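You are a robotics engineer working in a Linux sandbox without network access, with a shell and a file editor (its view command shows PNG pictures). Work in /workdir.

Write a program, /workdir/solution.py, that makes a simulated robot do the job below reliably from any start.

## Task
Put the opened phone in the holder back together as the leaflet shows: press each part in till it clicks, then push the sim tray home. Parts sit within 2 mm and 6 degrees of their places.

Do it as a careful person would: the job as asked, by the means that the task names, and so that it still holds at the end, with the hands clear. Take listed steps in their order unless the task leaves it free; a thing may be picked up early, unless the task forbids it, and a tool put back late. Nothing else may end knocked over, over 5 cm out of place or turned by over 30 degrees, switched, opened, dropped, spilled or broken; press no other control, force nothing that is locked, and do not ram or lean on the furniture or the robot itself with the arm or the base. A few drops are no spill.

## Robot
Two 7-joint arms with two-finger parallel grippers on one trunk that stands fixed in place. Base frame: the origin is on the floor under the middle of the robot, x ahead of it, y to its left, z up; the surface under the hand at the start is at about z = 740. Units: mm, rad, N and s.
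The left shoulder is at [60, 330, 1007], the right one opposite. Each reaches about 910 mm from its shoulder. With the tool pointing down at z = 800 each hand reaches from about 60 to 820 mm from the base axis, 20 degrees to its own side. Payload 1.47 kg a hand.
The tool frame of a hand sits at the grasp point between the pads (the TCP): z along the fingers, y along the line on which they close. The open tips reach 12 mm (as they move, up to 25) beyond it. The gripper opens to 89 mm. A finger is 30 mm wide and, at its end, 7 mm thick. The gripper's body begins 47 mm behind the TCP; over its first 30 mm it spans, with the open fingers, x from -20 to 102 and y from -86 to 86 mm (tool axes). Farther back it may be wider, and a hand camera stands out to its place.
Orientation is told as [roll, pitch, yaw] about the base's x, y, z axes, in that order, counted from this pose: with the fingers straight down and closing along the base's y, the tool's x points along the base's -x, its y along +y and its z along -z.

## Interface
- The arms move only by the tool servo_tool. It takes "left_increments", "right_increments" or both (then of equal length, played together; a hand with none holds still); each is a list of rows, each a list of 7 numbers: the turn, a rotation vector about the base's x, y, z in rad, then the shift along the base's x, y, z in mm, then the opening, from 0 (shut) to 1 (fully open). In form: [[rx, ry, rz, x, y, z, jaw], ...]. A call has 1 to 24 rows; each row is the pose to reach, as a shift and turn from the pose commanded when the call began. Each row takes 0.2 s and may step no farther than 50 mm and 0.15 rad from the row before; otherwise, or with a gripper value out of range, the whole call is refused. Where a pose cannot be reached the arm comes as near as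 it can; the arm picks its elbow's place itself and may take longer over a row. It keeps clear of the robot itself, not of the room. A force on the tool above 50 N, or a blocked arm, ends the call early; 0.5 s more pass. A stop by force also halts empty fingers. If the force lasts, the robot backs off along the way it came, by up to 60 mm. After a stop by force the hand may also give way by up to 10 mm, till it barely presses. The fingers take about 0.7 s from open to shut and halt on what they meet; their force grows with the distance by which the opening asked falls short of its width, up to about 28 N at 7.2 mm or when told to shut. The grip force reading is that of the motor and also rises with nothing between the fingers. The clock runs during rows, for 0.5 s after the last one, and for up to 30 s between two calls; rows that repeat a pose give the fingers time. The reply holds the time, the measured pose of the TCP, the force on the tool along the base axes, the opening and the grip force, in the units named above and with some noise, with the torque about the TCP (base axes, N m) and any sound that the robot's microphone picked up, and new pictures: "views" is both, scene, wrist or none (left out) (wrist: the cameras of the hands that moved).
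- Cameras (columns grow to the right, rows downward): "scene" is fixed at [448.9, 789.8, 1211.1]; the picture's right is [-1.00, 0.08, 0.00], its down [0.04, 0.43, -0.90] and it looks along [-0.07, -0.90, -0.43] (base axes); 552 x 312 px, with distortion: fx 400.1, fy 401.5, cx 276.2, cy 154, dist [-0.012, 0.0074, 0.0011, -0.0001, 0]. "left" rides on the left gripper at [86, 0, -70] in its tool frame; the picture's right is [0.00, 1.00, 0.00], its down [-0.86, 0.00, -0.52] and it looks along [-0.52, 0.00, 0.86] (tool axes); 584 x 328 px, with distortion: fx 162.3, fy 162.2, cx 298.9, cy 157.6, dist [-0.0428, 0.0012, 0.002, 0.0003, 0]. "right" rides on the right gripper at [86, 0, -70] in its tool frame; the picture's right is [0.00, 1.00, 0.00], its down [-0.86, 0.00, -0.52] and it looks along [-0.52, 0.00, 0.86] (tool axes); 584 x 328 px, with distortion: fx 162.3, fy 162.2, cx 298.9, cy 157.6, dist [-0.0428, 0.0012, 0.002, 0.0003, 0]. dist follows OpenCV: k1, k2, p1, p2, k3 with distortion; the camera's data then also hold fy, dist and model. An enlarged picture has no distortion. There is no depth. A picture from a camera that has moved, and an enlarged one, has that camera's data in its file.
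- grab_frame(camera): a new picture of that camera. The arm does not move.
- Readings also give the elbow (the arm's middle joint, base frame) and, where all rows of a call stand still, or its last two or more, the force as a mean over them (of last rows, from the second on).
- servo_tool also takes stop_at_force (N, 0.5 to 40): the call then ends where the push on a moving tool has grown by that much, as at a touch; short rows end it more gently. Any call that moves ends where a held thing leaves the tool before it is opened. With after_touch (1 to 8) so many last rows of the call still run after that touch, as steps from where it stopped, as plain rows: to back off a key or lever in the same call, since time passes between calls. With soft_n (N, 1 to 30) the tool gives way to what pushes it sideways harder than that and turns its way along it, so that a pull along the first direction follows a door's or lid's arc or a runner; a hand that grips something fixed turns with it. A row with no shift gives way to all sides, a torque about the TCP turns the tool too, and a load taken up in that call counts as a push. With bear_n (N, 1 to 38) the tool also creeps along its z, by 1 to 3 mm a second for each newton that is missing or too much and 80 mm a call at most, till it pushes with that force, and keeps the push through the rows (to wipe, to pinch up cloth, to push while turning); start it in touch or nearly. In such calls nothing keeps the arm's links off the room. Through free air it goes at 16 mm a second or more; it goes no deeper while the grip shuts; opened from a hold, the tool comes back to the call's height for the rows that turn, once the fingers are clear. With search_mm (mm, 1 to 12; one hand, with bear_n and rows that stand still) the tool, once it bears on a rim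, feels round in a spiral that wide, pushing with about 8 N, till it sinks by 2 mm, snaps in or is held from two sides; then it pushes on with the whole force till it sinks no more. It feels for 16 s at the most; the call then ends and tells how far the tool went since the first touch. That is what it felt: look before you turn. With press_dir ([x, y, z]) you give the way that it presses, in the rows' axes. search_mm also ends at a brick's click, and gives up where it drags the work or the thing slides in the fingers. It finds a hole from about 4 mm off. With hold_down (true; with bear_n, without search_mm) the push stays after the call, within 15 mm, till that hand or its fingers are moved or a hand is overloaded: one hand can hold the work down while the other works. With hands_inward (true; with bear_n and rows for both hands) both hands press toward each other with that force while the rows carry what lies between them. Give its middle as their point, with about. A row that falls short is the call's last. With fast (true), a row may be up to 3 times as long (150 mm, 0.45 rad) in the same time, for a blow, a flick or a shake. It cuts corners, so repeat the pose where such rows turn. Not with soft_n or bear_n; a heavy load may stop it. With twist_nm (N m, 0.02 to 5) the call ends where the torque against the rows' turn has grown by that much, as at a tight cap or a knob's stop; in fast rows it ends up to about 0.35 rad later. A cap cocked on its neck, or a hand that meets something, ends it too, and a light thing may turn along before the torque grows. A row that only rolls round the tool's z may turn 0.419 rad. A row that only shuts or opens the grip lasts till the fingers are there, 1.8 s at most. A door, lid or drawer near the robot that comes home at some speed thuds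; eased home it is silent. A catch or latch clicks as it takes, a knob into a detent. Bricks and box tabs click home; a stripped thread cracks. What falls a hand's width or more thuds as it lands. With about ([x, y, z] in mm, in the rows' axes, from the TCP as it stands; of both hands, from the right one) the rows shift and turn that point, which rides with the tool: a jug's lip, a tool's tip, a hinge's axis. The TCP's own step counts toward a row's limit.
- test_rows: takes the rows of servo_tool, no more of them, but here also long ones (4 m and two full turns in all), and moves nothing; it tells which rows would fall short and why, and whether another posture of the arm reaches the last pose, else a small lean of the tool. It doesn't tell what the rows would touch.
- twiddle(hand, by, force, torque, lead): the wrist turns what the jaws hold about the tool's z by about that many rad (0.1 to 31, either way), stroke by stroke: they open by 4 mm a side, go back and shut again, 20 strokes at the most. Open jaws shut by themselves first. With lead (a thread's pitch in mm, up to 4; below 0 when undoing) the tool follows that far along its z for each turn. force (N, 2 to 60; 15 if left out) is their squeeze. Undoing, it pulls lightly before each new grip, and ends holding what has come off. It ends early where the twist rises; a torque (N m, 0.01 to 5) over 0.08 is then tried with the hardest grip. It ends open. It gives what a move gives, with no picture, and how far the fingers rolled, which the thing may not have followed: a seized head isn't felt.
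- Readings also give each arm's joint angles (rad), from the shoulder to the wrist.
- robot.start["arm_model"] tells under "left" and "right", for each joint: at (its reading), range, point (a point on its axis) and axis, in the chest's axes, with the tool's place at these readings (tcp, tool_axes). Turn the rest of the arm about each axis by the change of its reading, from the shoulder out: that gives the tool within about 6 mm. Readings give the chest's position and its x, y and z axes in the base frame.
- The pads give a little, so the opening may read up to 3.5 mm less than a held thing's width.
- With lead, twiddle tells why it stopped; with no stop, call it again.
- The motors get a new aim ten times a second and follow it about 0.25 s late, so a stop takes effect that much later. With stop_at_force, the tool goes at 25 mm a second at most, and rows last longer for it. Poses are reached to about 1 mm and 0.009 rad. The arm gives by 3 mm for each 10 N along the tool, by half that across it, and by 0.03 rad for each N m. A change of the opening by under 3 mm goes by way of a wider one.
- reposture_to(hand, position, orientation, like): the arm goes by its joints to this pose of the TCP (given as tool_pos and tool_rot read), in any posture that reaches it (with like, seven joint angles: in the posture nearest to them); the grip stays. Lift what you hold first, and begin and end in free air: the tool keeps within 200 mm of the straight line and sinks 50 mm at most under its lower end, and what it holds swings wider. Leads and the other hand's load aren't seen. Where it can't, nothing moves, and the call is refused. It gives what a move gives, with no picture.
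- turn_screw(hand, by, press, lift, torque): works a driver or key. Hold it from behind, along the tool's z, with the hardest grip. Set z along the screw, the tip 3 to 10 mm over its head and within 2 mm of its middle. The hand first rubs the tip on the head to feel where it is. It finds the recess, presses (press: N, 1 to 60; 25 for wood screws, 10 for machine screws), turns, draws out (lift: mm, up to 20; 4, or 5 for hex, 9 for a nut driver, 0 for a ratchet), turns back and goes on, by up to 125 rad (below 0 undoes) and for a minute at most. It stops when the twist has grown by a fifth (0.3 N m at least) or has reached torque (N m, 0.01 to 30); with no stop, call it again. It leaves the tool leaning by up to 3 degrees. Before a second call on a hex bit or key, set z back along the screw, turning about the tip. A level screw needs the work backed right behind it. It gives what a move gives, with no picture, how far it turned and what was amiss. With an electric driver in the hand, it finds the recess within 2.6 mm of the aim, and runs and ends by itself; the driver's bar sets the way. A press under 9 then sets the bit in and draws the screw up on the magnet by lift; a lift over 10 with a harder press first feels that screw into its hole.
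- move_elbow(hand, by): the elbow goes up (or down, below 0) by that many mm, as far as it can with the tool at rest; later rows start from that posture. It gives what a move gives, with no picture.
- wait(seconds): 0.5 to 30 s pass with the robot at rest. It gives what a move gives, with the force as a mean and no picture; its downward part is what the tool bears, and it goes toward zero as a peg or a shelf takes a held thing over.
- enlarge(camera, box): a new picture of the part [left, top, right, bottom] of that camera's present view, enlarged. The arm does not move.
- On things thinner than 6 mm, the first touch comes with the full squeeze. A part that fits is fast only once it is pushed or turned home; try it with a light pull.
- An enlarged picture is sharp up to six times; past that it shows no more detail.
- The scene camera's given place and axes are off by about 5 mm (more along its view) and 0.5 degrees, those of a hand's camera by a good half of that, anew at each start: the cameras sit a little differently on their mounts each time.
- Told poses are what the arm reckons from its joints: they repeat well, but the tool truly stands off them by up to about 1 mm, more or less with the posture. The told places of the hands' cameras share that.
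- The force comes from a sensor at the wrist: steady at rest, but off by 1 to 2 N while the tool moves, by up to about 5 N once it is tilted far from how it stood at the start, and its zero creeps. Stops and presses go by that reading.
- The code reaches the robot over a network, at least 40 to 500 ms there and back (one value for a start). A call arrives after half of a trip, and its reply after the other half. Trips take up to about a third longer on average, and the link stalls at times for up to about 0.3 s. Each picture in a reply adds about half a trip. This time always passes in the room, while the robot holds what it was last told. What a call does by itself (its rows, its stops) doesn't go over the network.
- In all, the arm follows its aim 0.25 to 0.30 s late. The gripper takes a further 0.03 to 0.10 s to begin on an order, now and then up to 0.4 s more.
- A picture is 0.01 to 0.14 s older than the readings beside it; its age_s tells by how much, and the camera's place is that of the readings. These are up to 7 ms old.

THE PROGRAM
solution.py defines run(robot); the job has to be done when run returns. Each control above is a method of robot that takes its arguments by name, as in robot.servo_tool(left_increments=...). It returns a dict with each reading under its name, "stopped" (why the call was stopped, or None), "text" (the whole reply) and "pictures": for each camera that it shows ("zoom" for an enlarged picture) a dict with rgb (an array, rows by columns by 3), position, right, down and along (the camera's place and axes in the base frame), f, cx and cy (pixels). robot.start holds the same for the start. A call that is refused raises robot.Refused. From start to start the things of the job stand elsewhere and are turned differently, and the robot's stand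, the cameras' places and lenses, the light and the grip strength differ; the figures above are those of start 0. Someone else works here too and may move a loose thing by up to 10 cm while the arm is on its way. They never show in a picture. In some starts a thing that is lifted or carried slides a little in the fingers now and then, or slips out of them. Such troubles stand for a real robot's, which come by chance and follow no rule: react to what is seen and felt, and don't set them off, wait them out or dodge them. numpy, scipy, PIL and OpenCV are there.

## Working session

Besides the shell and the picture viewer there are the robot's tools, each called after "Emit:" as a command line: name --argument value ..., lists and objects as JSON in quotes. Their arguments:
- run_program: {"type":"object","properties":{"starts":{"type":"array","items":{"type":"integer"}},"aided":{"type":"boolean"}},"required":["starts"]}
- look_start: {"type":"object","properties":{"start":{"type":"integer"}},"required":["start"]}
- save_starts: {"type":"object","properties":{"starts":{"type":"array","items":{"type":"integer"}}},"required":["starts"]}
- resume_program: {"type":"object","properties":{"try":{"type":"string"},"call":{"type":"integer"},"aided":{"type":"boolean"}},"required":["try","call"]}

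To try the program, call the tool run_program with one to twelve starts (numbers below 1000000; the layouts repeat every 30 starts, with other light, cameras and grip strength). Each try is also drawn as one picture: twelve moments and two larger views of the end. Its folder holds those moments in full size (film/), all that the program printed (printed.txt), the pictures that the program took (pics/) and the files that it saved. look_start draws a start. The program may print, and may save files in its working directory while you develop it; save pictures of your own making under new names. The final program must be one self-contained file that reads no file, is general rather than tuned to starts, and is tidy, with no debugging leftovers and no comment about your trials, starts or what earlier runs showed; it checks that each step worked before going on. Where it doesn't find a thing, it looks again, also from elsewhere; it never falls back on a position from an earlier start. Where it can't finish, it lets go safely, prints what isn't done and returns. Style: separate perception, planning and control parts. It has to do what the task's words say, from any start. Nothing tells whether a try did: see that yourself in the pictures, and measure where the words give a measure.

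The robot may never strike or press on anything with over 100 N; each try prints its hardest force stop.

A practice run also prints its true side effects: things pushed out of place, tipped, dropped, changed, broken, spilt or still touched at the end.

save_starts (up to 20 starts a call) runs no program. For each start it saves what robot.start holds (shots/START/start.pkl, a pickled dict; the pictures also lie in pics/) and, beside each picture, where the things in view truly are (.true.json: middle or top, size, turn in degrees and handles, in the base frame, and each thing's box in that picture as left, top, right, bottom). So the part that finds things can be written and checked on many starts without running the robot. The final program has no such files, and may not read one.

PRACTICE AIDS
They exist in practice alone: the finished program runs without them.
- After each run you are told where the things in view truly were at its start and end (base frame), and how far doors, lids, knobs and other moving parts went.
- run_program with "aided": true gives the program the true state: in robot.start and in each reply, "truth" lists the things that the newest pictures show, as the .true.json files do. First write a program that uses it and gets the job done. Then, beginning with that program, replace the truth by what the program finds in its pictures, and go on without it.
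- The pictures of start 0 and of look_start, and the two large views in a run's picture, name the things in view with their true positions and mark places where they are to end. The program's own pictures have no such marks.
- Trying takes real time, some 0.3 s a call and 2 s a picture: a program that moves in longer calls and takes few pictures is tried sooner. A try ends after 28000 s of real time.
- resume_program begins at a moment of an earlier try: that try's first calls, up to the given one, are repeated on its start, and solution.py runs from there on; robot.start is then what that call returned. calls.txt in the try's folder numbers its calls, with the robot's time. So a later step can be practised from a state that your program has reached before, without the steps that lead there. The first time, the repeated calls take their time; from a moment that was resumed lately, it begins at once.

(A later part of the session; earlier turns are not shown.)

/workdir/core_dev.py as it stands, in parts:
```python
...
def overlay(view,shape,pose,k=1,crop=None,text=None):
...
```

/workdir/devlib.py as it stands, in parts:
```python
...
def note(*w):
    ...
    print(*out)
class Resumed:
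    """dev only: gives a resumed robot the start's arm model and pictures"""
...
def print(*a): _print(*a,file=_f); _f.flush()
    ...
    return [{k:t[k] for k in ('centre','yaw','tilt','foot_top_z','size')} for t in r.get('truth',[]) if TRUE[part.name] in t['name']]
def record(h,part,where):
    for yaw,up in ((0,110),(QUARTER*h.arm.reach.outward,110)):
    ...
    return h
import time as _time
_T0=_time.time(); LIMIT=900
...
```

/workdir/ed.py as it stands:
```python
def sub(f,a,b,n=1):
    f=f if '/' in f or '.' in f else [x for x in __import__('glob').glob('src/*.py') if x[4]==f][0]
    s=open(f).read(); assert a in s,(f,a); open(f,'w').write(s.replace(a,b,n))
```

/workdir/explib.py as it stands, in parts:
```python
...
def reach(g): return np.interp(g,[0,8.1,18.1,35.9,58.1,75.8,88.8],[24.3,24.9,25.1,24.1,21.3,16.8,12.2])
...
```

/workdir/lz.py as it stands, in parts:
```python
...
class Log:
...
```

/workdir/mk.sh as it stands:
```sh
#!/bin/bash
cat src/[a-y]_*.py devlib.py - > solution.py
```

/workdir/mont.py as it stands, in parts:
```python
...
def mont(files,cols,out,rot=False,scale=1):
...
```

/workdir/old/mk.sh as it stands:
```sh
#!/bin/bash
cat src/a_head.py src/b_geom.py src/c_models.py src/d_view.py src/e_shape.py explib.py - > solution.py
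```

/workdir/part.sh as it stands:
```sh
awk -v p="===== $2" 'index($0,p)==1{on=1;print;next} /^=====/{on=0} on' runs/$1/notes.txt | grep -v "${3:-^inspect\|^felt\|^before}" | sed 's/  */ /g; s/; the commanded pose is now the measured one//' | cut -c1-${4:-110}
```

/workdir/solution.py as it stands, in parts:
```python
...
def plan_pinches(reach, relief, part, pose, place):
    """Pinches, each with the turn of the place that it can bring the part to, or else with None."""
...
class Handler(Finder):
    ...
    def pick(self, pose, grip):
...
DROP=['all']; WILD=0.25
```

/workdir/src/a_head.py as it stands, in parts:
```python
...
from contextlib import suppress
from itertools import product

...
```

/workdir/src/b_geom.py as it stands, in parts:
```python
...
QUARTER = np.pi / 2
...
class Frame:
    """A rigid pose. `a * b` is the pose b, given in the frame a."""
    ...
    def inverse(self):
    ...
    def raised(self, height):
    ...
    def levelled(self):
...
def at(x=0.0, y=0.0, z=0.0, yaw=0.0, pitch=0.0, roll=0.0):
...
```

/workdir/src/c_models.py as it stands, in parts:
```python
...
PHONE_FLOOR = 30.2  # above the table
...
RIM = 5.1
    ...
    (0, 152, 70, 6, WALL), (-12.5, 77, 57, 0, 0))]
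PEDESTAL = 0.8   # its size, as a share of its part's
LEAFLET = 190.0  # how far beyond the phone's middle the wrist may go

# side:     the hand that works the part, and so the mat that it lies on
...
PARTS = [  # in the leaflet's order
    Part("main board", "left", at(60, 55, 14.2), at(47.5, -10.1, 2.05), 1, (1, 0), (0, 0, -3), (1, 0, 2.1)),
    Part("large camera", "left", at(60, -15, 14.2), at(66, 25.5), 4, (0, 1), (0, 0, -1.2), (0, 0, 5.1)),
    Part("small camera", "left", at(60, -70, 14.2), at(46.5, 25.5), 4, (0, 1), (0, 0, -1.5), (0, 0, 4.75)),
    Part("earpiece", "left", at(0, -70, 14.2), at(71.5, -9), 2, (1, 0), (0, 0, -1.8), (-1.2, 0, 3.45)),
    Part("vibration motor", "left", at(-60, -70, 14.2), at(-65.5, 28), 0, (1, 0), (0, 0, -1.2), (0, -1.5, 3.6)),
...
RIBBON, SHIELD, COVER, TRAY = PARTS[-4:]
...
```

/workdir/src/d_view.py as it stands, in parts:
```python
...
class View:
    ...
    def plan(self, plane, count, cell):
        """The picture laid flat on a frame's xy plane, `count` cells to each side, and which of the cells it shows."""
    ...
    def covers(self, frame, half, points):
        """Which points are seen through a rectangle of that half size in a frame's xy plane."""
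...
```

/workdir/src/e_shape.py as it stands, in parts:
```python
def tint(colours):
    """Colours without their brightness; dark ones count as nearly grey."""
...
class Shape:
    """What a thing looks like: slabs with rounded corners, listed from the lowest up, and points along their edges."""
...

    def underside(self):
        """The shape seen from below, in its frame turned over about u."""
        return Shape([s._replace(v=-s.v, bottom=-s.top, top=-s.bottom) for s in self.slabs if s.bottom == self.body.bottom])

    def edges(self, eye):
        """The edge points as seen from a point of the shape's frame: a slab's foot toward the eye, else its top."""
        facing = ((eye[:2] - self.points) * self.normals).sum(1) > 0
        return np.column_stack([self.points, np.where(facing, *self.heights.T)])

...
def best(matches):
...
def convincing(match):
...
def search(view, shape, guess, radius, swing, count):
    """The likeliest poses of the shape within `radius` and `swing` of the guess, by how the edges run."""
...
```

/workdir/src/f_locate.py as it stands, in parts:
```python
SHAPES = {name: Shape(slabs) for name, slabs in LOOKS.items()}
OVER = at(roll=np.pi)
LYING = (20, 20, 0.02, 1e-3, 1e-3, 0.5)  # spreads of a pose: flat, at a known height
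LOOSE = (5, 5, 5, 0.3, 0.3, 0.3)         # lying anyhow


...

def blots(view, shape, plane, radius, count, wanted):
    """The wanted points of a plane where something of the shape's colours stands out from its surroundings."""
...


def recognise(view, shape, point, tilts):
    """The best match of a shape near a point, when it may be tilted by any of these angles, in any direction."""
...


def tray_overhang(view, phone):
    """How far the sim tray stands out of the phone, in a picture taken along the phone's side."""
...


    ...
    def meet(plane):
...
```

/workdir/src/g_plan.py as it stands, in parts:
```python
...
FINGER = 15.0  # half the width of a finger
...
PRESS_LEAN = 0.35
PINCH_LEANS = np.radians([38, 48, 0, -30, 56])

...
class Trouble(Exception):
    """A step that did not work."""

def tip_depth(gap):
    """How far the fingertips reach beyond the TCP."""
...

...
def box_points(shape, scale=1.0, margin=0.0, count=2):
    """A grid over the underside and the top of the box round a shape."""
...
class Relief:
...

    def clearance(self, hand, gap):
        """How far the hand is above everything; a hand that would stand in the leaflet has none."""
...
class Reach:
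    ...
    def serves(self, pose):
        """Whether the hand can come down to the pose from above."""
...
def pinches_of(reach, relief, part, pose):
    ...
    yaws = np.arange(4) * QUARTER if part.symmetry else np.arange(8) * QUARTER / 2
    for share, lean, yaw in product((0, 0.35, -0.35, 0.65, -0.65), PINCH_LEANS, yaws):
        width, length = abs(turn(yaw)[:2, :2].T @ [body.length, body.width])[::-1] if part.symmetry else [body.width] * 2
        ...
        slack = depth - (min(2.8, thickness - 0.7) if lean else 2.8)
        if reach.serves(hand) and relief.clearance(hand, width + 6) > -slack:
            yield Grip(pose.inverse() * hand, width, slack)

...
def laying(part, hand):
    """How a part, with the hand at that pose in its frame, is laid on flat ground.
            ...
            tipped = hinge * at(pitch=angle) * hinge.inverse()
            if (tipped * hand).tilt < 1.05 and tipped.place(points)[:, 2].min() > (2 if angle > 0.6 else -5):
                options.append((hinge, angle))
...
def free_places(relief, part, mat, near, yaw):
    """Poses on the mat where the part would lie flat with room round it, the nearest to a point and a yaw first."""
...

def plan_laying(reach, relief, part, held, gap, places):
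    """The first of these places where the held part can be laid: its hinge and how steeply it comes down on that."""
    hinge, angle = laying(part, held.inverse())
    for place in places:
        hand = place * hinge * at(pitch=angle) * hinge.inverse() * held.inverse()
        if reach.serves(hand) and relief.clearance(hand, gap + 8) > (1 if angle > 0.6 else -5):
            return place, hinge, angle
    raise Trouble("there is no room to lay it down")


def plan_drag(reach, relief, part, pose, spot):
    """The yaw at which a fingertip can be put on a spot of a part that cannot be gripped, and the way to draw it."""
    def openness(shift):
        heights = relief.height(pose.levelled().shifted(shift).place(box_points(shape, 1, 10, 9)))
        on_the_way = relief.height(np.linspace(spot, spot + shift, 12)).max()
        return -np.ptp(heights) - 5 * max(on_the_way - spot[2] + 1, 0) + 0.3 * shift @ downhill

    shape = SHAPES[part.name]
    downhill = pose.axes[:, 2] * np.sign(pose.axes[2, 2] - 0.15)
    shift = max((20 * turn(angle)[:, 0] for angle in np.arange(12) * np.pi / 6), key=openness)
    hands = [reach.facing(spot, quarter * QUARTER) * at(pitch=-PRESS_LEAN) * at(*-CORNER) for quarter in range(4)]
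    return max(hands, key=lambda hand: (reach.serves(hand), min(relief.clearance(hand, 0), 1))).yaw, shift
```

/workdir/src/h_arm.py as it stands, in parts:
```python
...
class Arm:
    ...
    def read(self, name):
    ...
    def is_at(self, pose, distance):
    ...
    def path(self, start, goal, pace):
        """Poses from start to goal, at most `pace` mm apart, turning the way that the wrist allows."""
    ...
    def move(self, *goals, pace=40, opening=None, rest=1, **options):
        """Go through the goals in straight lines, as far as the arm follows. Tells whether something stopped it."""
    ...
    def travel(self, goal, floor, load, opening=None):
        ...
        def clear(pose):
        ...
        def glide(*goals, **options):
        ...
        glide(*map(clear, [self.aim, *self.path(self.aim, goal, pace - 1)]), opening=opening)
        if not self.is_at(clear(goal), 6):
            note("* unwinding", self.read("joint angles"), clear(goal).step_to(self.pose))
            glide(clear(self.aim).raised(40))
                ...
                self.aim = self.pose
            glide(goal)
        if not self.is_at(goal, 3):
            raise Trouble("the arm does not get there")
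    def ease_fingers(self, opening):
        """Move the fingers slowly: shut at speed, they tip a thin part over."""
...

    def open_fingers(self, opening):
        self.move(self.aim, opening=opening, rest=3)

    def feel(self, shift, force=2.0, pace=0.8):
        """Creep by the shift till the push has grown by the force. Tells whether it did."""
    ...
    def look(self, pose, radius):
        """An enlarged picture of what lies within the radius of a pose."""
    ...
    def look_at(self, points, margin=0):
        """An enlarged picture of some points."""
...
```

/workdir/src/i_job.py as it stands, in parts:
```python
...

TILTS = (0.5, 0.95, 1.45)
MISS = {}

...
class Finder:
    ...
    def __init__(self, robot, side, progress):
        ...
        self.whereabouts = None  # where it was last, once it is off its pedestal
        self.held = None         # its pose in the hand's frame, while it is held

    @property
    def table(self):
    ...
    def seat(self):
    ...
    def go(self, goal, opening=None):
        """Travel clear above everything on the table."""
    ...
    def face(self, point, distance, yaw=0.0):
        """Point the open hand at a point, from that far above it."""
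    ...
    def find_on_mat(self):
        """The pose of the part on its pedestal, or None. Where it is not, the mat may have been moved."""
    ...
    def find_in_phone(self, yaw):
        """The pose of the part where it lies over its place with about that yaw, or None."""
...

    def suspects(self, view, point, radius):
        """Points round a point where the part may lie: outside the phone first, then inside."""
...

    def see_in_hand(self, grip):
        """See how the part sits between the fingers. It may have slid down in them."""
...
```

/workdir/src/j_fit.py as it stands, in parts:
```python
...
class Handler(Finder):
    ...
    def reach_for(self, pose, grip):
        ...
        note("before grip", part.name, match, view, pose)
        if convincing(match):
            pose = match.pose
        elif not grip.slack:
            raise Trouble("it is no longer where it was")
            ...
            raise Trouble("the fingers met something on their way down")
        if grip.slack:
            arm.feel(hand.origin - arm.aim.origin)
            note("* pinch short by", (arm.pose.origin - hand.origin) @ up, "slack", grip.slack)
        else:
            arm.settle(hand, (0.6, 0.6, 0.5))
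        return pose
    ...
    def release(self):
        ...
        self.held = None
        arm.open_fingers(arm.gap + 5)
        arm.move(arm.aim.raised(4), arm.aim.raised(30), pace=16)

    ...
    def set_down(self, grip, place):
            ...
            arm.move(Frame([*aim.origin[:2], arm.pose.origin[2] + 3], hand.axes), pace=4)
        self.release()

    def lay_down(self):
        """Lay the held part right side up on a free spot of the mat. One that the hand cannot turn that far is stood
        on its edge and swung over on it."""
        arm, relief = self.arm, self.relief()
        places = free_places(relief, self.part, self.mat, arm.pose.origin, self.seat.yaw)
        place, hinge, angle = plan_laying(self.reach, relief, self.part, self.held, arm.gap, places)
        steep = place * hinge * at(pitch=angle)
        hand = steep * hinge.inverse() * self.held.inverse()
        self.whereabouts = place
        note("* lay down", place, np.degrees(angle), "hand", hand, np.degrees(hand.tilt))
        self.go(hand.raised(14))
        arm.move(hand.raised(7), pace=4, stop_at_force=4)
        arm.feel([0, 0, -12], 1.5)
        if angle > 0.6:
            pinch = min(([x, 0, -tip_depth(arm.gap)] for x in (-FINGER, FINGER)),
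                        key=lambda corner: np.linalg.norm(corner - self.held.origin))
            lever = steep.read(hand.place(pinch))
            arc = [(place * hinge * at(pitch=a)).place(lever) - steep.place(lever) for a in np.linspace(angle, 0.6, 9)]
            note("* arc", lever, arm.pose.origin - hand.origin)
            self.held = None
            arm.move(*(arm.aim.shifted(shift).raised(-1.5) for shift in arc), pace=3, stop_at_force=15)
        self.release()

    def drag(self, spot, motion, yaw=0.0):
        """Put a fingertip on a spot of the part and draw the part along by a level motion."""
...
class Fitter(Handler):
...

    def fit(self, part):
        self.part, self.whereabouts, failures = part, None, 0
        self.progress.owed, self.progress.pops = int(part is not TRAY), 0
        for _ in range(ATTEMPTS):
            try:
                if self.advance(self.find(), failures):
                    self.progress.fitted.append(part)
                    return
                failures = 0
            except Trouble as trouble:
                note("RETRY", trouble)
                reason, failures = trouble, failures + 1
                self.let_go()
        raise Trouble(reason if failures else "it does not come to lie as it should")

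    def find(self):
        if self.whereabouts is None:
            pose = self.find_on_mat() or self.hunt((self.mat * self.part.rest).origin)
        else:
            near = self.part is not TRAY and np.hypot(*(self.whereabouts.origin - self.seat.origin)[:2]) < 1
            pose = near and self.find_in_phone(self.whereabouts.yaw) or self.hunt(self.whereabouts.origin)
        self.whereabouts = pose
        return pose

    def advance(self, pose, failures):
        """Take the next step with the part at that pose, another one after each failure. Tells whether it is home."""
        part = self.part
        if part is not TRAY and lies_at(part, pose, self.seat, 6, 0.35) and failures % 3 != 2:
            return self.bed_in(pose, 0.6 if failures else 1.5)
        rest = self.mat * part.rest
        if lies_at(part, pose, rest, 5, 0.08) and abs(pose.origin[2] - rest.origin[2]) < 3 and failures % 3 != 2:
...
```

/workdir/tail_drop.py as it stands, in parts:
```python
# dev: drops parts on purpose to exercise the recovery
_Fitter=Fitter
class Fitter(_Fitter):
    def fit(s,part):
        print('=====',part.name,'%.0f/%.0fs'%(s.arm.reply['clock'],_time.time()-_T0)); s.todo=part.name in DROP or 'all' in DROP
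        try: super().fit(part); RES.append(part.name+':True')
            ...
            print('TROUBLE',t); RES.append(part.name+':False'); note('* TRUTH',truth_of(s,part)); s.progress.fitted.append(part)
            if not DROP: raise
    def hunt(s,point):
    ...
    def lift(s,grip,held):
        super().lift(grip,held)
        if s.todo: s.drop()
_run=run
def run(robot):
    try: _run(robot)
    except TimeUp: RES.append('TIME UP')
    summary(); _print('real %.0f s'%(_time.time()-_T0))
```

View /workdir/pics/a.png

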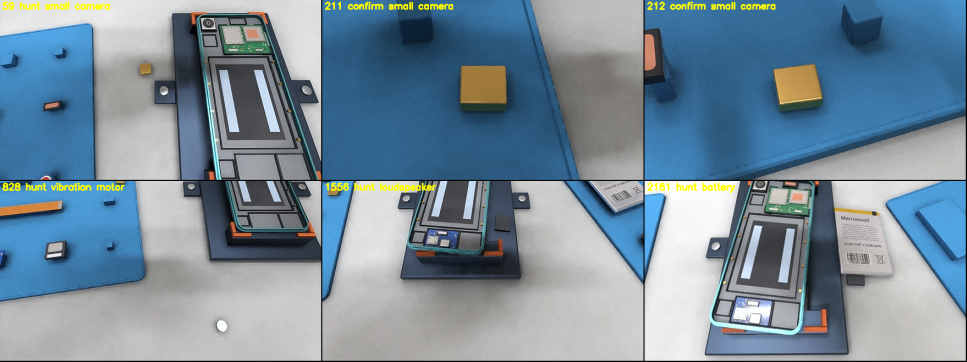

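```bash
cd /workdir; cp -r src old/src_032; cat > /tmp/e1.py <<'E'
import sys; sys.path.insert(0,'/workdir')
from ed import sub
import re
def cut(f,a,b,new):
    import glob
    f=[x for x in glob.glob('src/*.py') if x[4]==f][0]; s=open(f).read()
    i=s.index(a); j=s.index(b,i) if b else len(s)
    open(f,'w').write(s[:i]+new+s[j:])
open('ed.py','a').write('''def cut(f,a,b,new):
    f=[x for x in __import__('glob').glob('src/*.py') if x[4]==f][0]; s=open(f).read()
    i=s.index(a); j=s.index(b,i) if b else len(s)
    open(f,'w').write(s[:i]+new+s[j:])
''')
cut('e','    def underside','    def edges','''    def underside(self):
        """The shape seen from below, in its frame turned over about u. That face is plain, so its whole rim counts."""
        shape = Shape([s._replace(v=-s.v, bottom=-s.top, top=-s.bottom) for s in self.slabs if s.bottom == self.body.bottom])
        shape.points, shape.normals, shape.contrast = (np.tile(a, (2, 1)) for a in (shape.points, shape.normals, shape.contrast))
        shape.heights = np.vstack([shape.heights, shape.heights[:, [1, 1]]])
        return shape

''')
sub('f','''LOOSE = (5, 5, 5, 0.3, 0.3, 0.3)         # lying anyhow
''','''FLAT = (5, 5, 5, 1e-3, 1e-3, 0.3)        # flat, at any height
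LOOSE = (5, 5, 5, 0.3, 0.3, 0.3)         # lying anyhow
TILTS = (0.5, 0.95, 1.45)
''')
cut('f','def blots','def tray_overhang','''def blots(view, earlier, shape, plane, radius, wanted):
    """The wanted points of a plane where something of the shape's colours has turned up since an earlier picture, or,
    with no such picture, stands out from its surroundings."""
    image, shown = view.plan(plane, radius, 1.0)
    rows, columns = np.mgrid[-radius:radius + 1, -radius:radius + 1]
    shown &= wanted(plane.place(np.stack([columns, rows, 0 * rows], -1)))
    size = int(np.clip(min(shape.body.length, shape.body.width), 7, 30))
    if earlier:
        ground, known = earlier.plan(plane, radius, 1.0)
        shown &= known
    else:
        ground = cv2.medianBlur(np.clip(image, 0, 255).astype(np.uint8), 4 * size + 1).astype(np.float32)
    now, ground, near = np.sqrt(abs(image)), np.sqrt(abs(ground)), np.ones((3, 3))
    change = np.maximum(np.maximum(now - cv2.dilate(ground, near), cv2.erode(ground, near) - now), 0)
    alike = np.min([np.linalg.norm(tint(image) - tint(s.colour), axis=2) for s in shape.slabs], axis=0) < 0.08
    merit = cv2.GaussianBlur(np.minimum(np.linalg.norm(change, axis=2), 1.5) * alike * shown, (0, 0), size / 3)
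    while merit.max() > 0.15:
        labels = cv2.connectedComponents((merit > merit.max() / 2).astype(np.uint8))[1]
        blot = labels == labels.flat[merit.argmax()]
        yield plane.place([columns[blot].mean(), rows[blot].mean(), 0])
        merit[cv2.dilate(blot.astype(np.uint8), np.ones((2 * size, 2 * size))) > 0] = 0


def refit(views, shape, starts, reaches):
    """The best match from any of these poses: a flat one, unless a tilted one is clearly better."""
    flat = best(fit(views, shape, start.levelled(), start.levelled(), FLAT, reaches) for start in starts)
    loose = best(fit(views, shape, start, start, LOOSE, reaches) for start in (flat.pose, *starts))
    return loose if loose.score > flat.score + 0.06 else flat


def recognise(view, shape, point):
    """The best match of a shape that lies anyhow near a point."""
    radius, sight = 8 + 0.5 * shape.radius, (view.camera.origin - point) / np.linalg.norm(view.camera.origin - point)
    flat = refit([view], shape, search(view, shape, at(*point), radius, np.pi, 3), (8, 5, 3, 3))
    if flat.score > 0.85:
        return flat
    planes = [at(*point, yaw, tilt) for tilt in TILTS for yaw in np.linspace(0, 2 * np.pi, 1 + int(14 * np.sin(tilt)), False)]
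    starts = [start for plane in planes if plane.axes[:, 2] @ sight > 0.3
              for start in search(view, shape, plane, radius, np.pi, 2)]
    tilted = best(fit([view], shape, start, start, LOOSE, (14, 8, 4)) for start in starts)
    tilted = fit([view], shape, tilted.pose, tilted.pose, LOOSE)
    return tilted if tilted.score > flat.score + 0.06 else flat


''')
sub('a','from itertools import product','from itertools import islice, product')
# relief
sub('g','''    def clearance(self, hand, gap):''','''    def sighted(self, eye, point):
        """Where the line of sight through a point comes down to a thing that lies on the relief."""
        heights = self.phone.origin[2] + np.arange(15, -PHONE_FLOOR, -1)
        line = eye + np.outer((heights - eye[2]) / (point[2] - eye[2]), point - eye)
        return line[np.argmax(heights < self.height(line) + 3)]

    def clearance(self, hand, gap):''')
sub('g','''    for share, lean, yaw in product((0, 0.35, -0.35, 0.65, -0.65), PINCH_LEANS, yaws):''','''    for share, lean, yaw in product((0, 0.35, -0.35, 0.65, -0.65) if part.symmetry else (0,), PINCH_LEANS, yaws):''')
sub('g','''        if reach.serves(hand) and relief.clearance(hand, width + 6) > -slack:
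''','''        opened, shut = (relief.clearance(hand, width + extra) for extra in (6, -2))
        if reach.serves(hand) and opened > -slack and shut > min(opened, 0) - 0.8:
''')
sub('g','np.radians([38, 48, 0, -30, 56])','np.radians([48, 38, 0, -30, 56])')
sub('g','''            if (tipped * hand).tilt < 1.05 and tipped.place(points)[:, 2].min() > (2 if angle > 0.6 else -5):''','''            if (tipped * hand).tilt < 1.05 and tipped.place(points)[:, 2].min() > (0 if angle > 0.6 else -5):''')
cut('g','def plan_laying','def plan_drag','''def plan_laying(reach, relief, part, held, gap, places):
    """The first of these places where the held part can be laid, and the hand's pose as the part comes down there."""
    hinge, angle = laying(part, held.inverse())
    for place in places:
        hand = place * hinge * at(pitch=angle) * hinge.inverse() * held.inverse()
        if reach.serves(hand) and relief.clearance(hand, gap + 8) > (-1 if angle > 0.6 else -5):
            return place, hand
    raise Trouble("there is no room to lay it down")


def plan_sweep(reach, relief, mat, part, held, gap):
    """Hand poses that draw a hanging part over the edge of an empty pedestal, which swings it right side up."""
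    upright = at(z=tip_depth(gap), yaw=np.pi * (held.axes[0, 2] < 0))
    x, _, z = (upright * held).place(box_points(SHAPES[part.name])).T
    length, height = np.hypot(x - FINGER, z).max(), max(-z.min() - PEDESTAL_HEIGHT, 0)
    way = [(3 - x.min(), height), (-FINGER, height), (-FINGER - length - 1, min(height, 3))]
    for owner, quarter in product(PARTS[:PARTS.index(part) + 1], (1, 3, 0, 2)):
        body = SHAPES[owner.name].body
        depth = PEDESTAL * (body.width if quarter % 2 else body.length)
        wall = mat * owner.rest * at(yaw=quarter * QUARTER) * at(depth / 2)
        hands = [wall * at(ahead, 0, up) * upright for ahead, up in way]
        if owner.side == part.side and all(reach.serves(hand) and relief.clearance(hand, gap + 6) > -1 for hand in hands):
            return hands
    raise Trouble("there is no room to turn it over")


''')
sub('c','''PEDESTAL = 0.8   # its size, as a share of its part's
LEAFLET = 190.0  # how far''','''PEDESTAL = 0.8   # its size, as a share of its part's
PEDESTAL_HEIGHT = 10.0
LEAFLET = 190.0  # how far''')
# arm
cut('h','    def open_fingers','    def feel','')
sub('h','''        if not self.is_at(clear(goal), 6):
            note''','''        if not self.is_at(clear(goal), 6) or not load and abs(self.read("joint angles")[0]) > 2.2:
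            note''')
sub('h','''            glide(goal)
''','''            glide(goal, **{"stop_at_force": 7} if goal.origin[2] < clear(goal).origin[2] - 12 else {})
''')
# finder
sub('i','TILTS = (0.5, 0.95, 1.45)\n','')
sub('i','''        self.held = None         # its pose in the hand's frame, while it is held
''','''        self.held = None         # its pose in the hand's frame, while it is held
        self.overview = None     # the mat and the phone, as they were before it was picked up
''')
cut('i','    def suspects','    def see_in_hand','''    def overlook(self):
        """A picture of the mat, the phone and all that lies round them."""
        middle = at(*(self.phone.origin + self.mat.origin)[:2] / 2, self.table)
        self.face(middle.origin - [30, 0, 0], 240)
        return middle, self.arm.look_at(middle.place(list(product((-180, 160), (-250, 250), [0]))))

    def confirm(self, shape, pose):
        """Look closely at what may be the shape, from two sides. Gives its pose, or None if it is something else."""
        toward = np.arctan2(*-pose.axes[1::-1, 2]) if pose.tilt > 0.5 else 0.7 * self.reach.outward
        views = []
        for swing in (-0.7, 0.7):
            self.face([*pose.origin[:2], max(pose.origin[2], self.table + 8)], 55, toward + swing)
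            views.append(self.arm.look(at(*pose.origin), shape.radius + 14))
            starts = [pose, *search(views[-1], shape, pose, 14, 0.2, 2)]
            match = refit(views[-1:], shape, starts, (8, 5, 3, 3))
            note("confirm", self.part.name, match, views[-1], pose, dict(under=shape is not self.shape))
            if not convincing(match):
                return None
            pose, first = match.pose, pose
        match = refit(views, shape, [crossing(views, first, pose)], (8, 5, 3, 3))
        note("* both", self.part.name, match, match.pose.origin[2] - self.table, np.degrees(match.pose.tilt))
        return match.pose if convincing(match) and match.colour > 0.62 else None

    def identify(self, point):
        """The pose of the part if it lies near the point, on its top, its back or its side; else None."""
        self.face([*point[:2], max(point[2], self.table + 8)], 55 + self.shape.radius / 2)
        view = self.arm.look(at(*point), self.shape.radius + 18)
        for shape, side in ((self.shape, at()), (self.shape.underside(), OVER)):
            match = recognise(view, shape, point)
            note("suspect", self.part.name, match, view, np.degrees(match.pose.tilt), dict(under=side is OVER, point=point))
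            pose = match.score > 0.68 and convincing(match) and self.confirm(shape, match.pose)
            if pose:
                return pose * side
        return None

    def suspects(self, point):
        """Where the part may have got to: first where something has changed, then where something stands out."""
        def untaken(points, parts):
            taken = [view.covers(self.mat * part.rest, abs(SHAPES[part.name].points).max(0) + 3, points)
                     for part in parts if part.side == self.arm.side]
            return ~np.any(taken, axis=0) & (self.phone.read(points)[..., 0] < LEAFLET - 40)

        def outside(points):
            holder = [view.covers(self.phone.raised(RIM), (84, 40), points),
                      view.covers(self.phone.raised(-20) * at(0, 72), (8, 8), points),
                      view.covers(self.phone.raised(-20) * at(0, -72), (8, 8), points)]
            return ~np.any(holder, axis=0) & untaken(points, PARTS[PARTS.index(self.part) + 1:])

        def spots(earlier, plane, radius, wanted):
            found = blots(view, earlier, self.shape, plane.raised(9), radius, wanted)
            return [relief.sighted(view.camera.origin, spot) for spot in islice(found, 2)]

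        relief = self.relief()
        if self.overview:
            middle, view = self.overlook()
            note("hunt", self.part.name, view)
            yield from spots(self.overview, middle, 300, lambda points: untaken(points, [self.part]))
        yield from ([*spot[:2], relief.height(spot)[0] + 2] for spot in (point, (self.mat * self.part.rest).origin))
        for yaw in (QUARTER * self.reach.outward, 0):
            self.face([*point[:2], self.table], 260, yaw)
            view = self.arm.look(at(*point[:2], self.table), 200)
            note("hunt", self.part.name, view)
            yield from spots(None, at(*point[:2], self.table), 200, outside)

    def hunt(self, point):
        """The pose of the part, which was last known to be at a point."""
        tried = []
        for spot in map(np.array, self.suspects(point)):
            if all(np.linalg.norm((spot - other)[:2]) > 6 for other in tried):
                tried.append(spot)
                pose = self.identify(spot)
                if pose:
                    return pose
        raise Lost("it is nowhere to be seen")

''')
sub('g','''def tip_depth''','''class Lost(Trouble):
    """A part that a search did not find."""


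def tip_depth''')
sub('f','''def recognise(''','''def crossing(views, first, second):
    """The second of two poses, each seen in one picture, moved to where the two lines of sight meet."""
    eyes = [view.camera.origin for view in views]
    rays = np.column_stack([first.origin - eyes[0], eyes[1] - second.origin])
    return Frame(eyes[1] - np.linalg.lstsq(rays, eyes[1] - eyes[0], rcond=None)[0][1] * rays[:, 1], second.axes)


def recognise(''')
# handler
sub('j','''        if convincing(match):
            pose = match.pose
        elif not grip.slack:''','''        if match.score > 0.6 - 0.12 * (not grip.slack) and match.colour > 0.45:
            pose = match.pose
        elif not grip.slack:''')
sub('j','''        arm.open_fingers(arm.gap + 5)
''','''        arm.ease_fingers(arm.gap + 5)
''')
sub('j','''        self.release()

    def lay_down''','''        if grip.slack:
            arm.move(arm.aim.raised(0.7))
        self.release()

    def lay_down''')
cut('j','    def lay_down','    def drag','''    def lay_down(self):
        """Lay the held part right side up on the mat. One that the hand cannot turn that far is swept over."""
        arm, relief = self.arm, self.relief()
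        if laying(self.part, self.held.inverse())[1] > 1:
            hand, *way = plan_sweep(self.reach, relief, self.mat, self.part, self.held, arm.gap)
            place = way[-1]
        else:
            places = free_places(relief, self.part, self.mat, arm.pose.origin, self.seat.yaw)
            (place, hand), way = plan_laying(self.reach, relief, self.part, self.held, arm.gap, places), []
        note("* lay down", place, len(way), "hand", hand, np.degrees(hand.tilt))
        self.go(hand.raised(18))
        arm.move(hand.raised(7), pace=4, stop_at_force=4)
        arm.feel([0, 0, -12], 1.5)
        self.whereabouts = place
        if way:
            lift = arm.pose.origin[2] - hand.origin[2] + 0.8
            arm.move(*(pose.raised(lift) for pose in (hand, *way)), pace=2.5, stop_at_force=20)
            note("* swept", lift, arm.pose.origin - way[-1].origin, arm.gap)
        self.release()

''')
cut('j','    def fit(self, part)','    def advance','''    def fit(self, part):
        self.part, self.whereabouts, failures, losses = part, None, 0, 0
        self.progress.owed, self.progress.pops = int(part is not TRAY), 0
        for _ in range(ATTEMPTS):
            try:
                if self.advance(self.find(failures), failures):
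                    self.progress.fitted.append(part)
                    return
                failures = 0
            except Trouble as trouble:
                note("RETRY", trouble)
                reason, failures, losses = trouble, failures + 1, losses + isinstance(trouble, Lost)
                if losses == 2:
                    raise
                self.let_go()
        raise Trouble(reason if failures else "it does not come to lie as it should")

    def find(self, failures):
        """The part's pose. The quick looks serve where it lies as it should; else it is hunted for."""
        last, pose = self.whereabouts, None
        if last is None:
            pose = self.find_on_mat()
            if pose:
                self.overview = self.overlook()[1]
        elif self.part is not TRAY and np.hypot(*(last.origin - self.seat.origin)[:2]) < 1 and failures % 3 != 2:
            pose = self.find_in_phone(last.yaw)
        self.whereabouts = pose or self.hunt((last or self.mat * self.part.rest).origin)
        return self.whereabouts

''')
E
python /tmp/e1.py && cat > /tmp/t.py <<'E'
import sys; sys.path.insert(0,'/workdir')
from lz import *
import time
L=Log('032_start0')
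def tri(name,i,j,under=True):
    sh=SHAPES[name]; s2=sh.underside() if under else sh
    vs=[L[i]['view'],L[j]['view']]; pt=L[i]['pose'].origin
    t=time.time()
    for nm,s in (('top',sh),('under',sh.underside())):
        m=recognise(vs[0],s,pt); print(' ',nm,m.pose.origin,'tilt %.0f s%.2f c%.2f'%(np.degrees(m.pose.tilt),m.score,m.colour),'%.1fs'%(time.time()-t))
    pose=m.pose
    for k,v in enumerate(vs):
        m=refit([v],s2,[pose,*search(v,s2,pose,14,.2,2)],(8,5,3,3)); pose,first=m.pose,pose
        print('   v',m.pose.origin,'tilt %.0f s%.2f c%.2f'%(np.degrees(m.pose.tilt),m.score,m.colour))
    m=refit(vs,s2,[crossing(vs,first,pose)],(8,5,3,3))
    print('  both',m.pose.origin,'tilt %.0f s%.2f c%.2f'%(np.degrees(m.pose.tilt),m.score,m.colour))
for name,tgt in (('small camera',(485,44)),('small camera',(471,120)),('vibration motor',(299,9)),('vibration motor',(359,123)),('loudspeaker',(422,-96))):
    ids=[i for i,(p,t,n) in enumerate(L.ix) if t=='confirm' and n==name and L.ix[i+1][1]=='confirm' and np.hypot(*(L[i]['pose'].origin[:2]-tgt))<20]
    print(name,tgt,ids[:8])
    for i in ids[:2]: tri(name,i,i+1)
E
python /tmp/t.py
```

```text
small camera (485, 44) [79, 91, 106, 116, 136, 160, 190]
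  top [486.24  44.28 740.55] tilt 0 s0.40 c0.42 3.5s
  under [487.02  44.15 743.4 ] tilt 2 s0.86 c1.00 3.8s
   v [486.95  44.15 743.47] tilt 2 s0.85 c1.00
   v [486.1   46.18 742.27] tilt 0 s0.72 c1.00
  both [485.86  44.44 744.8 ] tilt 3 s0.79 c1.00
  top [497.11  40.71 727.61] tilt 0 s0.56 c0.64 3.9s
  under [479.93  44.52 745.64] tilt 101 s0.97 c1.00 7.7s
   v [480.14  44.47 745.39] tilt 100 s0.97 c1.00
   v [479.26  43.72 746.31] tilt 102 s0.74 c1.00
  both [483.04  43.69 746.04] tilt 62 s0.74 c0.99
small camera (471, 120) [211, 223, 244, 273, 285, 306, 317, 337]
  top [471.84 119.79 744.98] tilt 0 s0.40 c0.42 3.8s
  under [472.04 119.78 748.33] tilt 0 s0.99 c1.00 4.0s
   v [472.04 119.78 748.33] tilt 0 s0.99 c1.00
   v [472.31 122.01 745.66] tilt 0 s0.83 c1.00
  both [471.74 119.82 748.89] tilt 2 s0.74 c1.00
  top [471.93 119.46 744.58] tilt 0 s0.38 c0.42 3.8s
  under [472.27 119.42 747.78] tilt 0 s0.97 c1.00 4.0s
   v [472.27 119.42 747.79] tilt 0 s0.97 c1.00
   v [472.   122.03 745.48] tilt 2 s0.93 c1.00
  both [471.45 119.6  748.97] tilt 2 s0.70 c1.00
vibration motor (299, 9) [893, 927, 940]
  top [294.91   9.4  746.97] tilt 0 s0.54 c0.31 2.2s
  under [296.78   9.31 747.4 ] tilt 0 s0.98 c1.00 2.3s
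   v [297.83   9.23 745.6 ] tilt 0 s0.95 c1.00
   v [298.49   8.33 744.77] tilt 0 s0.80 c1.00
  both [298.94   9.13 743.56] tilt 0 s0.60 c1.00
  top [299.74   9.44 739.4 ] tilt 0 s0.42 c0.31 2.1s
  under [299.78   9.44 742.35] tilt 0 s0.79 c1.00 4.2s
   v [299.56   9.45 742.69] tilt 0 s0.88 c1.00
   v [298.88   9.58 743.44] tilt 0 s0.84 c1.00
  both [298.85   9.64 743.84] tilt 5 s0.56 c1.00
vibration motor (359, 123) [1002, 1009, 1058, 1102, 1109, 1157, 1200, 1229]
  top [360.14 122.91 743.59] tilt 0 s0.59 c0.31 1.9s
  under [360.78 122.88 745.59] tilt 0 s0.91 c1.00 2.0s
   v [360.64 122.9  745.79] tilt 0 s0.93 c1.00
   v [359.63 123.65 746.33] tilt 0 s0.84 c1.00
  both [359.51 122.89 747.37] tilt 1 s0.89 c0.99
  top [366.82 122.36 734.95] tilt 14 s0.65 c0.31 2.1s
  under [361.11 122.75 745.08] tilt 0 s0.86 c1.00 2.2s
   v [360.71 122.78 745.67] tilt 0 s0.86 c1.00
   v [359.39 122.1  748.16] tilt 1 s0.89 c0.98
  both [359.51 122.77 747.24] tilt 2 s0.77 c0.98
loudspeaker (422, -96) [2049]
  top [422.23 -95.2  750.36] tilt 27 s0.35 c1.00 4.4s
  under [423.03 -96.26 752.08] tilt 0 s0.95 c1.00 4.7s
   v [423.03 -96.26 752.07] tilt 0 s0.95 c1.00
   v [422.15 -95.82 752.88] tilt 0 s0.96 c1.00
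  both [422.1  -96.27 753.53] tilt 2 s0.88 c1.00
```

```bash
cd /workdir; cat > /tmp/t.py <<'E'
import sys; sys.path.insert(0,'/workdir')
from lz import *
L=Log('032_start0'); ims=[]
for name,i in (('small camera',79),('small camera',91),('small camera',92),('small camera',212),('vibration motor',893),('vibration motor',894)):
    s=SHAPES[name].underside(); v=L[i]['view']; pt=L[i]['pose'].origin
    m=recognise(v,s,pt); f=refit([v], s, search(v, s, at(*pt), 12, np.pi, 3), (8, 5, 3, 3))
    print(i,pt,m.pose.origin,np.degrees(m.pose.tilt),m.score,'flat',f.pose.origin,f.score)
    ims.append(overlay(v,s,m.pose,k=2,crop=(330,300),text=str(i)))
mont(ims,3,'pics/a.png',scale=1)
E
python /tmp/t.py
```

```text
79 [494.6   43.42 736.18] [487.02  44.15 743.4 ] 1.7697591218400435 0.8571428571428571 flat [487.02  44.15 743.4 ] 0.8571428571428571
91 [485.09  40.15 727.18] [479.93  44.52 745.64] 100.51221937690498 0.9672131147540983 flat [489.05  43.13 738.4 ] 0.6607142857142857
92 [488.11  39.75 727.55] [488.23  43.94 741.79] 88.72563754677284 0.8840579710144928 flat [508.84  43.52 715.24] 0.5357142857142857
212 [472.61 125.04 743.81] [472.34 122.18 745.43] 1.6714612499246289 0.875 flat [472.34 122.18 745.43] 0.875
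893 [295.     9.23 749.87] [296.78   9.31 747.4 ] 0.0054825101139858515 0.9791666666666666 flat [296.78   9.31 747.4 ] 0.9791666666666666
894 [297.37   2.99 753.02] [296.91   2.24 752.46] 20.83966091206922 0.6666666666666666 flat [296.91   2.24 752.46] 0.6666666666666666
```

View /workdir/pics/a.png

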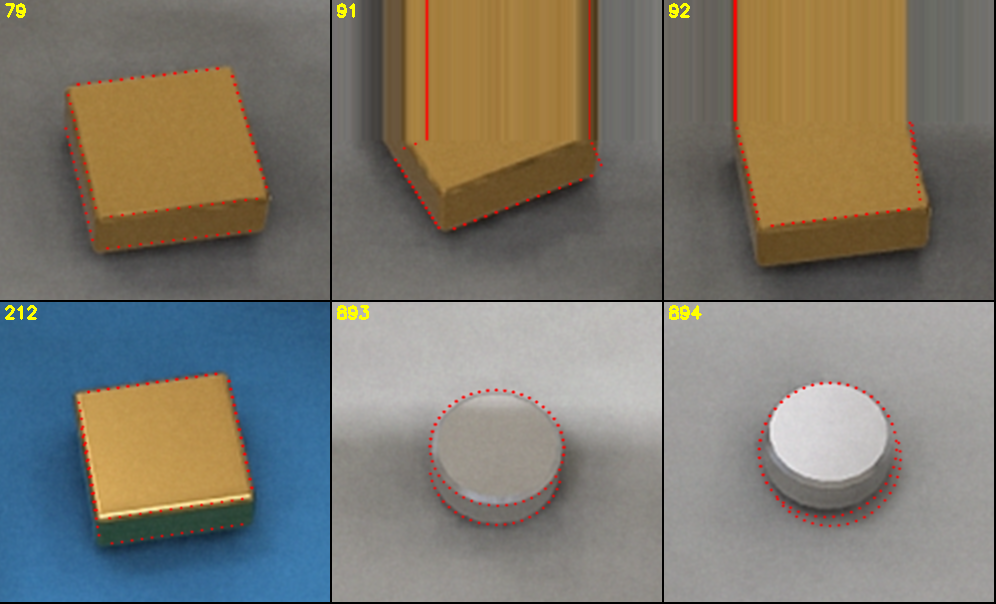

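```bash
cd /workdir; python - <<'E'
from ed import *
sub('i','return match.pose if convincing(match) and match.colour > 0.62 else None','return match.pose if match.score > 0.5 and match.colour > 0.62 else None')
s=open('devlib.py').read()
a=s.index('class Resumed'); b=s.index('RES=[]'); c=s.index('def record'); d=s.index('import time as _time')
open('devlib.py','w').write(s[:a]+s[b:c]+s[d:])
s=open('tail_drop.py').read()
s=s.replace('''        if s.todo: s.drop()
''','''        if s.todo: s.drop()
    def advance(s,pose,failures):
        if s.flip:
            s.flip=False; s.arm.move(s.arm.aim)
            fake=pose*at(z=s.shape.body.top)*OVER
            grip,_=plan_pinches(s.reach,s.relief(),s.part,fake,s.seat)[0]
            s.pick(fake,grip); s.lay_down(); note('* FLIPPED'); return False
        return super().advance(pose,failures)
''').replace("s.todo=part.name in DROP or 'all' in DROP","s.todo=part.name in DROP or 'all' in DROP; s.flip=part.name in FLIP\n        if part.name==STOP: raise TimeUp").replace("if not DROP: raise","if not DROP+FLIP: raise")
s=s.replace("_Fitter=Fitter","DROP=[]; FLIP=[]; STOP=None; WILD=.25\n_Fitter=Fitter")
open('tail_drop.py','w').write(s)
E
(cat tail_drop.py; echo) | ./mk.sh; python -c "import ast;ast.parse(open('solution.py').read())"; python -m pyflakes solution.py 2>/dev/null | head
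```

```text
(no output)
```

Emit:
run_program --starts '[12]' --aided true

```text
start 12: the program ran to its end; ended at 1363 s after 723 calls; force stops 0; side effects: none; picture: runs/033_start12/film.png
truly, at the start (base frame, mm): loaded sim tray middle [592.0, -266.0, 755.0], turned -85.0 degrees; green main board middle [762.0, 177.0, 755.0], turned -112.0 degrees; large silver camera middle [737.0, 112.0, 757.0], turned -112.0 degrees; small gold camera middle [716.0, 61.0, 756.0], turned -112.0 degrees; blue charging board middle [651.0, 222.0, 756.0], turned -112.0 degrees; grey loudspeaker middle [625.0, 156.0, 756.0], turned -112.0 degrees; silver phone battery middle [738.0, -258.0, 756.0], turned -85.0 degrees; orange ribbon link middle [699.0, 181.0, 754.0], turned -22.0 degrees; black board shield middle [651.0, -265.0, 755.0], turned -85.0 degrees; teal back cover middle [690.0, -382.0, 759.0], turned -85.0 degrees; opened teal phone middle [660.0, -100.0, 772.0], turned -90.0 degrees; blue small parts mat middle [686.0, 148.0, 747.0], turned -112.0 degrees; blue large parts mat middle [686.0, -330.0, 750.0], turned -85.0 degrees
truly, at the end (base frame, mm): loaded sim tray middle [592.0, -266.0, 755.0], turned -85.0 degrees; green main board middle [707.0, -110.0, 773.0], turned -90.0 degrees; large silver camera middle [726.0, -75.0, 773.0], turned -90.0 degrees; small gold camera middle [706.0, -75.0, 773.0], turned -90.0 degrees; black earpiece middle [731.0, -109.0, 772.0], turned -90.0 degrees; round vibration motor middle [594.0, -72.0, 772.0], turned -88.0 degrees; blue charging board middle [594.0, -96.0, 772.0], turned -91.0 degrees; grey loudspeaker middle [594.0, -123.0, 772.0], turned -90.0 degrees; silver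 phone battery middle [647.0, -100.0, 772.0], turned -90.0 degrees; orange ribbon link middle [647.0, -96.0, 774.0], turned -90.0 degrees; black board shield middle [707.0, -110.0, 775.0], turned -90.0 degrees; teal back cover middle [660.0, -175.0, 758.0], turned -90.0 degrees; blue large parts mat middle [686.0, -330.0, 750.0], turned -85.0 degrees; blue small parts mat middle [686.0, 149.0, 747.0], turned -111.0 degrees; opened teal phone middle [660.0, -100.0, 772.0], turned -90.0 degrees
FAILED ['cover:False']
real 840 s
```

```bash
cd /workdir; grep -a "=====" runs/033_start12/notes.txt | tr '\n' ' '; echo; python st.py 033 60 | cut -c1-170; ./part.sh 033_start12 cover '^felt' 150 | head -30
```

```text
===== main board 73/36s ===== large camera 150/75s ===== small camera 220/112s ===== earpiece 287/153s ===== vibration motor 367/209s ===== charging board 428/250s ===== loudspeaker 493/291s ===== battery 41/328s ===== ribbon 560/388s ===== shield 652/483s ===== cover 862/535s 
## 033_start12
   battery | in phone battery [ 1.7 -0.3 -0.1 -0.2 1.2 -0.1] s0.97 c1.00 #39
   battery | * dragged [-1.72 0.28 0. ] [ 1.1 -0.9 3. ]
   ribbon | ! stopped in row 14 (left hand): the held thing left the tool [ 0.46 0.05 0.08 0. -0. -0. ] 9.60 [ 0.38 0.87 0.01 1.34 -
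   ribbon | RETRY it left the fingers
   ribbon | suspect ribbon [ 617. 65.3 728.6 -175.4] s0.71 c0.11 76.02 #44
   ribbon | suspect ribbon [607.6 67.5 735.7 -8.8] s1.00 c0.00 75.82 #45
   ribbon | suspect ribbon [646.5 -72.3 779.3 179.9] s0.60 c0.10 0.00 #46
   ribbon | suspect ribbon [ 660.3 -136.9 757.9 4.9] s0.90 c0.02 38.88 #47
   ribbon | * both ribbon [ 696.2 181.8 753.7 -112.4] s0.71 c0.97 14.31 0.03
   ribbon | * found [696.23 181.83 14.53] tilt 0 err [ 0.23 -0.17 -0.04] true tilt 0
   cover | ! stopped in row 14 (right hand): the held thing left the tool [-0.07 -0.48 0.38 0. -0. 0. ] 70.80 [ 0.21 0.68 0.09 1.52
   cover | RETRY it left the fingers
   cover | * both cover [ 658.9 -172.8 755.3 -0.3] s0.92 c0.94 16.79 25.27
   cover | * found [ 658.88 -173.82 18.96] tilt 25 err [-1.12 0.18 -0.52] true tilt 26
   cover | * dragged [ 0. -20. 0.] [ 0.3 -0.7 0.4]
   cover | * both cover [ 658.8 -172.5 755.3 -0.3] s0.95 c0.94 16.77 25.51
   cover | * found [ 658.84 -173.57 18.93] tilt 26 err [-1.16 0.43 -0.55] true tilt 26
   cover | * dragged [ 0. -20. 0.] [ 0.3 -0.7 0.2]
   cover | * both cover [ 658.8 -172.8 755.5 -0.3] s0.94 c0.94 16.98 25.53
   cover | * found [ 658.79 -173.83 19.15] tilt 26 err [-1.21 0.17 -0.33] true tilt 26
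   cover | * dragged [ 0. -20. 0.] [ 0.5 -0.9 0.3]
   cover | * both cover [ 658.9 -172.5 755.3 179.9] s0.76 c0.84 16.83 25.33
   cover | * found [ 658.85 -173.49 19. ] tilt 25 err [-1.15 0.51 -0.48] true tilt 26
   cover | * dragged [ 0. -20. 0.] [ 0.6 -0.7 0.2]
   cover | * both cover [ 658.8 -172.6 755.5 -0.2] s0.93 c0.94 16.94 25.55
   cover | * found [ 658.79 -173.68 19.11] tilt 26 err [-1.21 0.32 -0.37] true tilt 26
   cover | * dragged [ 0. -20. 0.] [ 0.4 -0.7 0.1]
   cover | * both cover [ 658.9 -172.8 755.1 -0.2] s0.91 c0.93 16.55 25.25
   cover | * found [ 658.93 -173.85 18.72] tilt 25 err [-1.07 0.15 -0.76] true tilt 26
   cover | * dragged [ 0. -20. 0.] [ 0.4 -0.5 0.2]
   cover | suspect cover [ 578. -318.9 768.2 83.9] s0.52 c0.91 79.58 #87
   cover | suspect cover [ 581.7 -314.9 757.7 85.2] s0.54 c0.96 74.93 #88
   cover | suspect cover [706.5 -3.8 721.9 174.8] s0.64 c0.05 32.03 #89
   cover | suspect cover [705.8 -3.4 726. -5.3] s0.71 c0.00 31.80 #90
   cover | * both cover [ 659. -172.9 755.2 -0.2] s0.94 c0.94 16.71 25.37
   cover | * found [ 659.04 -173.91 18.88] tilt 25 err [-0.96 0.09 -0.6 ] true tilt 26
   cover | * dragged [ 0. -20. 0.] [ 0.5 -0.6 0.4]
   cover | * both cover [ 659.1 -172.7 755.2 -0.1] s0.93 c0.94 16.70 25.33
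   cover | * found [ 659.06 -173.74 18.87] tilt 25 err [-0.94 0.26 -0.61] true tilt 26
   cover | * dragged [ 0. -20. 0.] [ 0.8 -0.6 0.4]
   cover | * both cover [ 658.9 -172.9 755.3 -0.1] s0.93 c0.94 16.75 25.27
   cover | * found [ 658.86 -173.91 18.92] tilt 25 err [-1.14 0.09 -0.56] true tilt 26
   cover | * dragged [ 0. -20. 0.] [ 0.5 -0.6 0.5]
   cover | * both cover [ 659. -172.8 755.3 -0.2] s0.95 c0.94 16.80 25.36
   cover | * found [ 658.99 -173.86 18.97] tilt 25 err [-1.01 0.14 -0.51] true tilt 26
   cover | * dragged [ 0. -20. 0.] [ 0.5 -0.4 0.1]
   cover | * both cover [ 658.9 -172.7 755.3 -0.2] s0.93 c0.94 16.76 25.36
   cover | * found [ 658.93 -173.78 18.93] tilt 25 err [-1.07 1.22 -0.55] true tilt 26
   cover | * dragged [ 0. -20. 0.] [ 0.5 -0.3 0.3]
   cover | * both cover [ 659. -172.7 755.4 -0.2] s0.94 c0.94 16.86 25.35
   cover | * found [ 659.04 -173.75 19.03] tilt 25 err [-0.96 1.25 -0.45] true tilt 26
   cover | * dragged [ 0. -20. 0.] [ 0.5 -0.2 0.1]
   cover | * both cover [ 659. -172.9 755.1 -0.1] s0.93 c0.94 16.59 25.21
   cover | * found [ 658.96 -173.91 18.76] tilt 25 err [-1.04 1.09 -0.72] true tilt 26
   cover | * dragged [ 0. -20. 0.] [ 0.7 -0.4 0.2]
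   cover | TROUBLE it does not come to lie as it should
   cover | * TRUTH [{'centre': [660.0, -175.0, 758.0], 'yaw': -90.0, 'tilt': 26, 'foot_top_z': [740.0, 776.0], 'size': [75.0, 158.0, 4.0]}]
===== cover 862/535s
inspect cover [ 0.5 -0. -1. 0. -0. 0.1] s0.97 c0.99 #60
before grip cover [-0.1 -0.2 -0. -0. 0. -0.2] s0.78 c0.98 #61
grip 74.80 9.1 0
 ! stopped in row 14 (right hand): the held thing left the tool [-0.07 -0.48 0.38 0. -0. 0. ] 70.80 [ 0.21 0.68 0.09 1.52 -0.07 0.95 0.32]
RETRY it left the fingers
hunt cover #62
suspect cover [ 659. -173.2 756.1 -0.4] s0.85 c0.91 21.74 #63
confirm cover [-0.4 0.8 -0.8 2.5 0.5 -1.2] s0.77 c0.92 #64
confirm cover [ 0.3 -0.7 0.2 1.7 0.1 1.2] s1.00 c0.95 #65
* both cover [ 658.9 -172.8 755.3 -0.3] s0.92 c0.94 16.79 25.27
* found [ 658.88 -173.82 18.96] tilt 25 err [-1.12 0.18 -0.52] true tilt 26
* dragged [ 0. -20. 0.] [ 0.3 -0.7 0.4]
hunt cover #66
suspect cover [ 659. -173.4 755.9 -0.3] s0.82 c0.91 21.42 #67
confirm cover [-0.4 1.1 -0.9 2.8 1. -1.4] s0.75 c0.93 #68
confirm cover [ 0.3 -0.4 0.1 1.9 0.1 1.3] s0.99 c0.95 #69
* both cover [ 658.8 -172.5 755.3 -0.3] s0.95 c0.94 16.77 25.51
* found [ 658.84 -173.57 18.93] tilt 26 err [-1.16 0.43 -0.55] true tilt 26
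* dragged [ 0. -20. 0.] [ 0.3 -0.7 0.2]
hunt cover #70
suspect cover [ 658.9 -173.4 755.5 -0.4] s0.83 c0.91 20.91 #71
confirm cover [-0.2 1.2 -0.2 3.1 1.8 -1.9] s0.71 c0.93 #72
confirm cover [ 0. -0.6 -0.1 2. 0.1 1.7] s0.99 c0.95 #73
* both cover [ 658.8 -172.8 755.5 -0.3] s0.94 c0.94 16.98 25.53
* found [ 658.79 -173.83 19.15] tilt 26 err [-1.21 0.17 -0.33] true tilt 26
* dragged [ 0. -20. 0.] [ 0.5 -0.9 0.3]
hunt cover #74
suspect cover [ 659. -172.8 754.6 179.8] s0.69 c0.90 25.10 #75
confirm cover [0.6 0.1 0.1 0.1 0.8 0.6] s0.79 c0.84 #76
```

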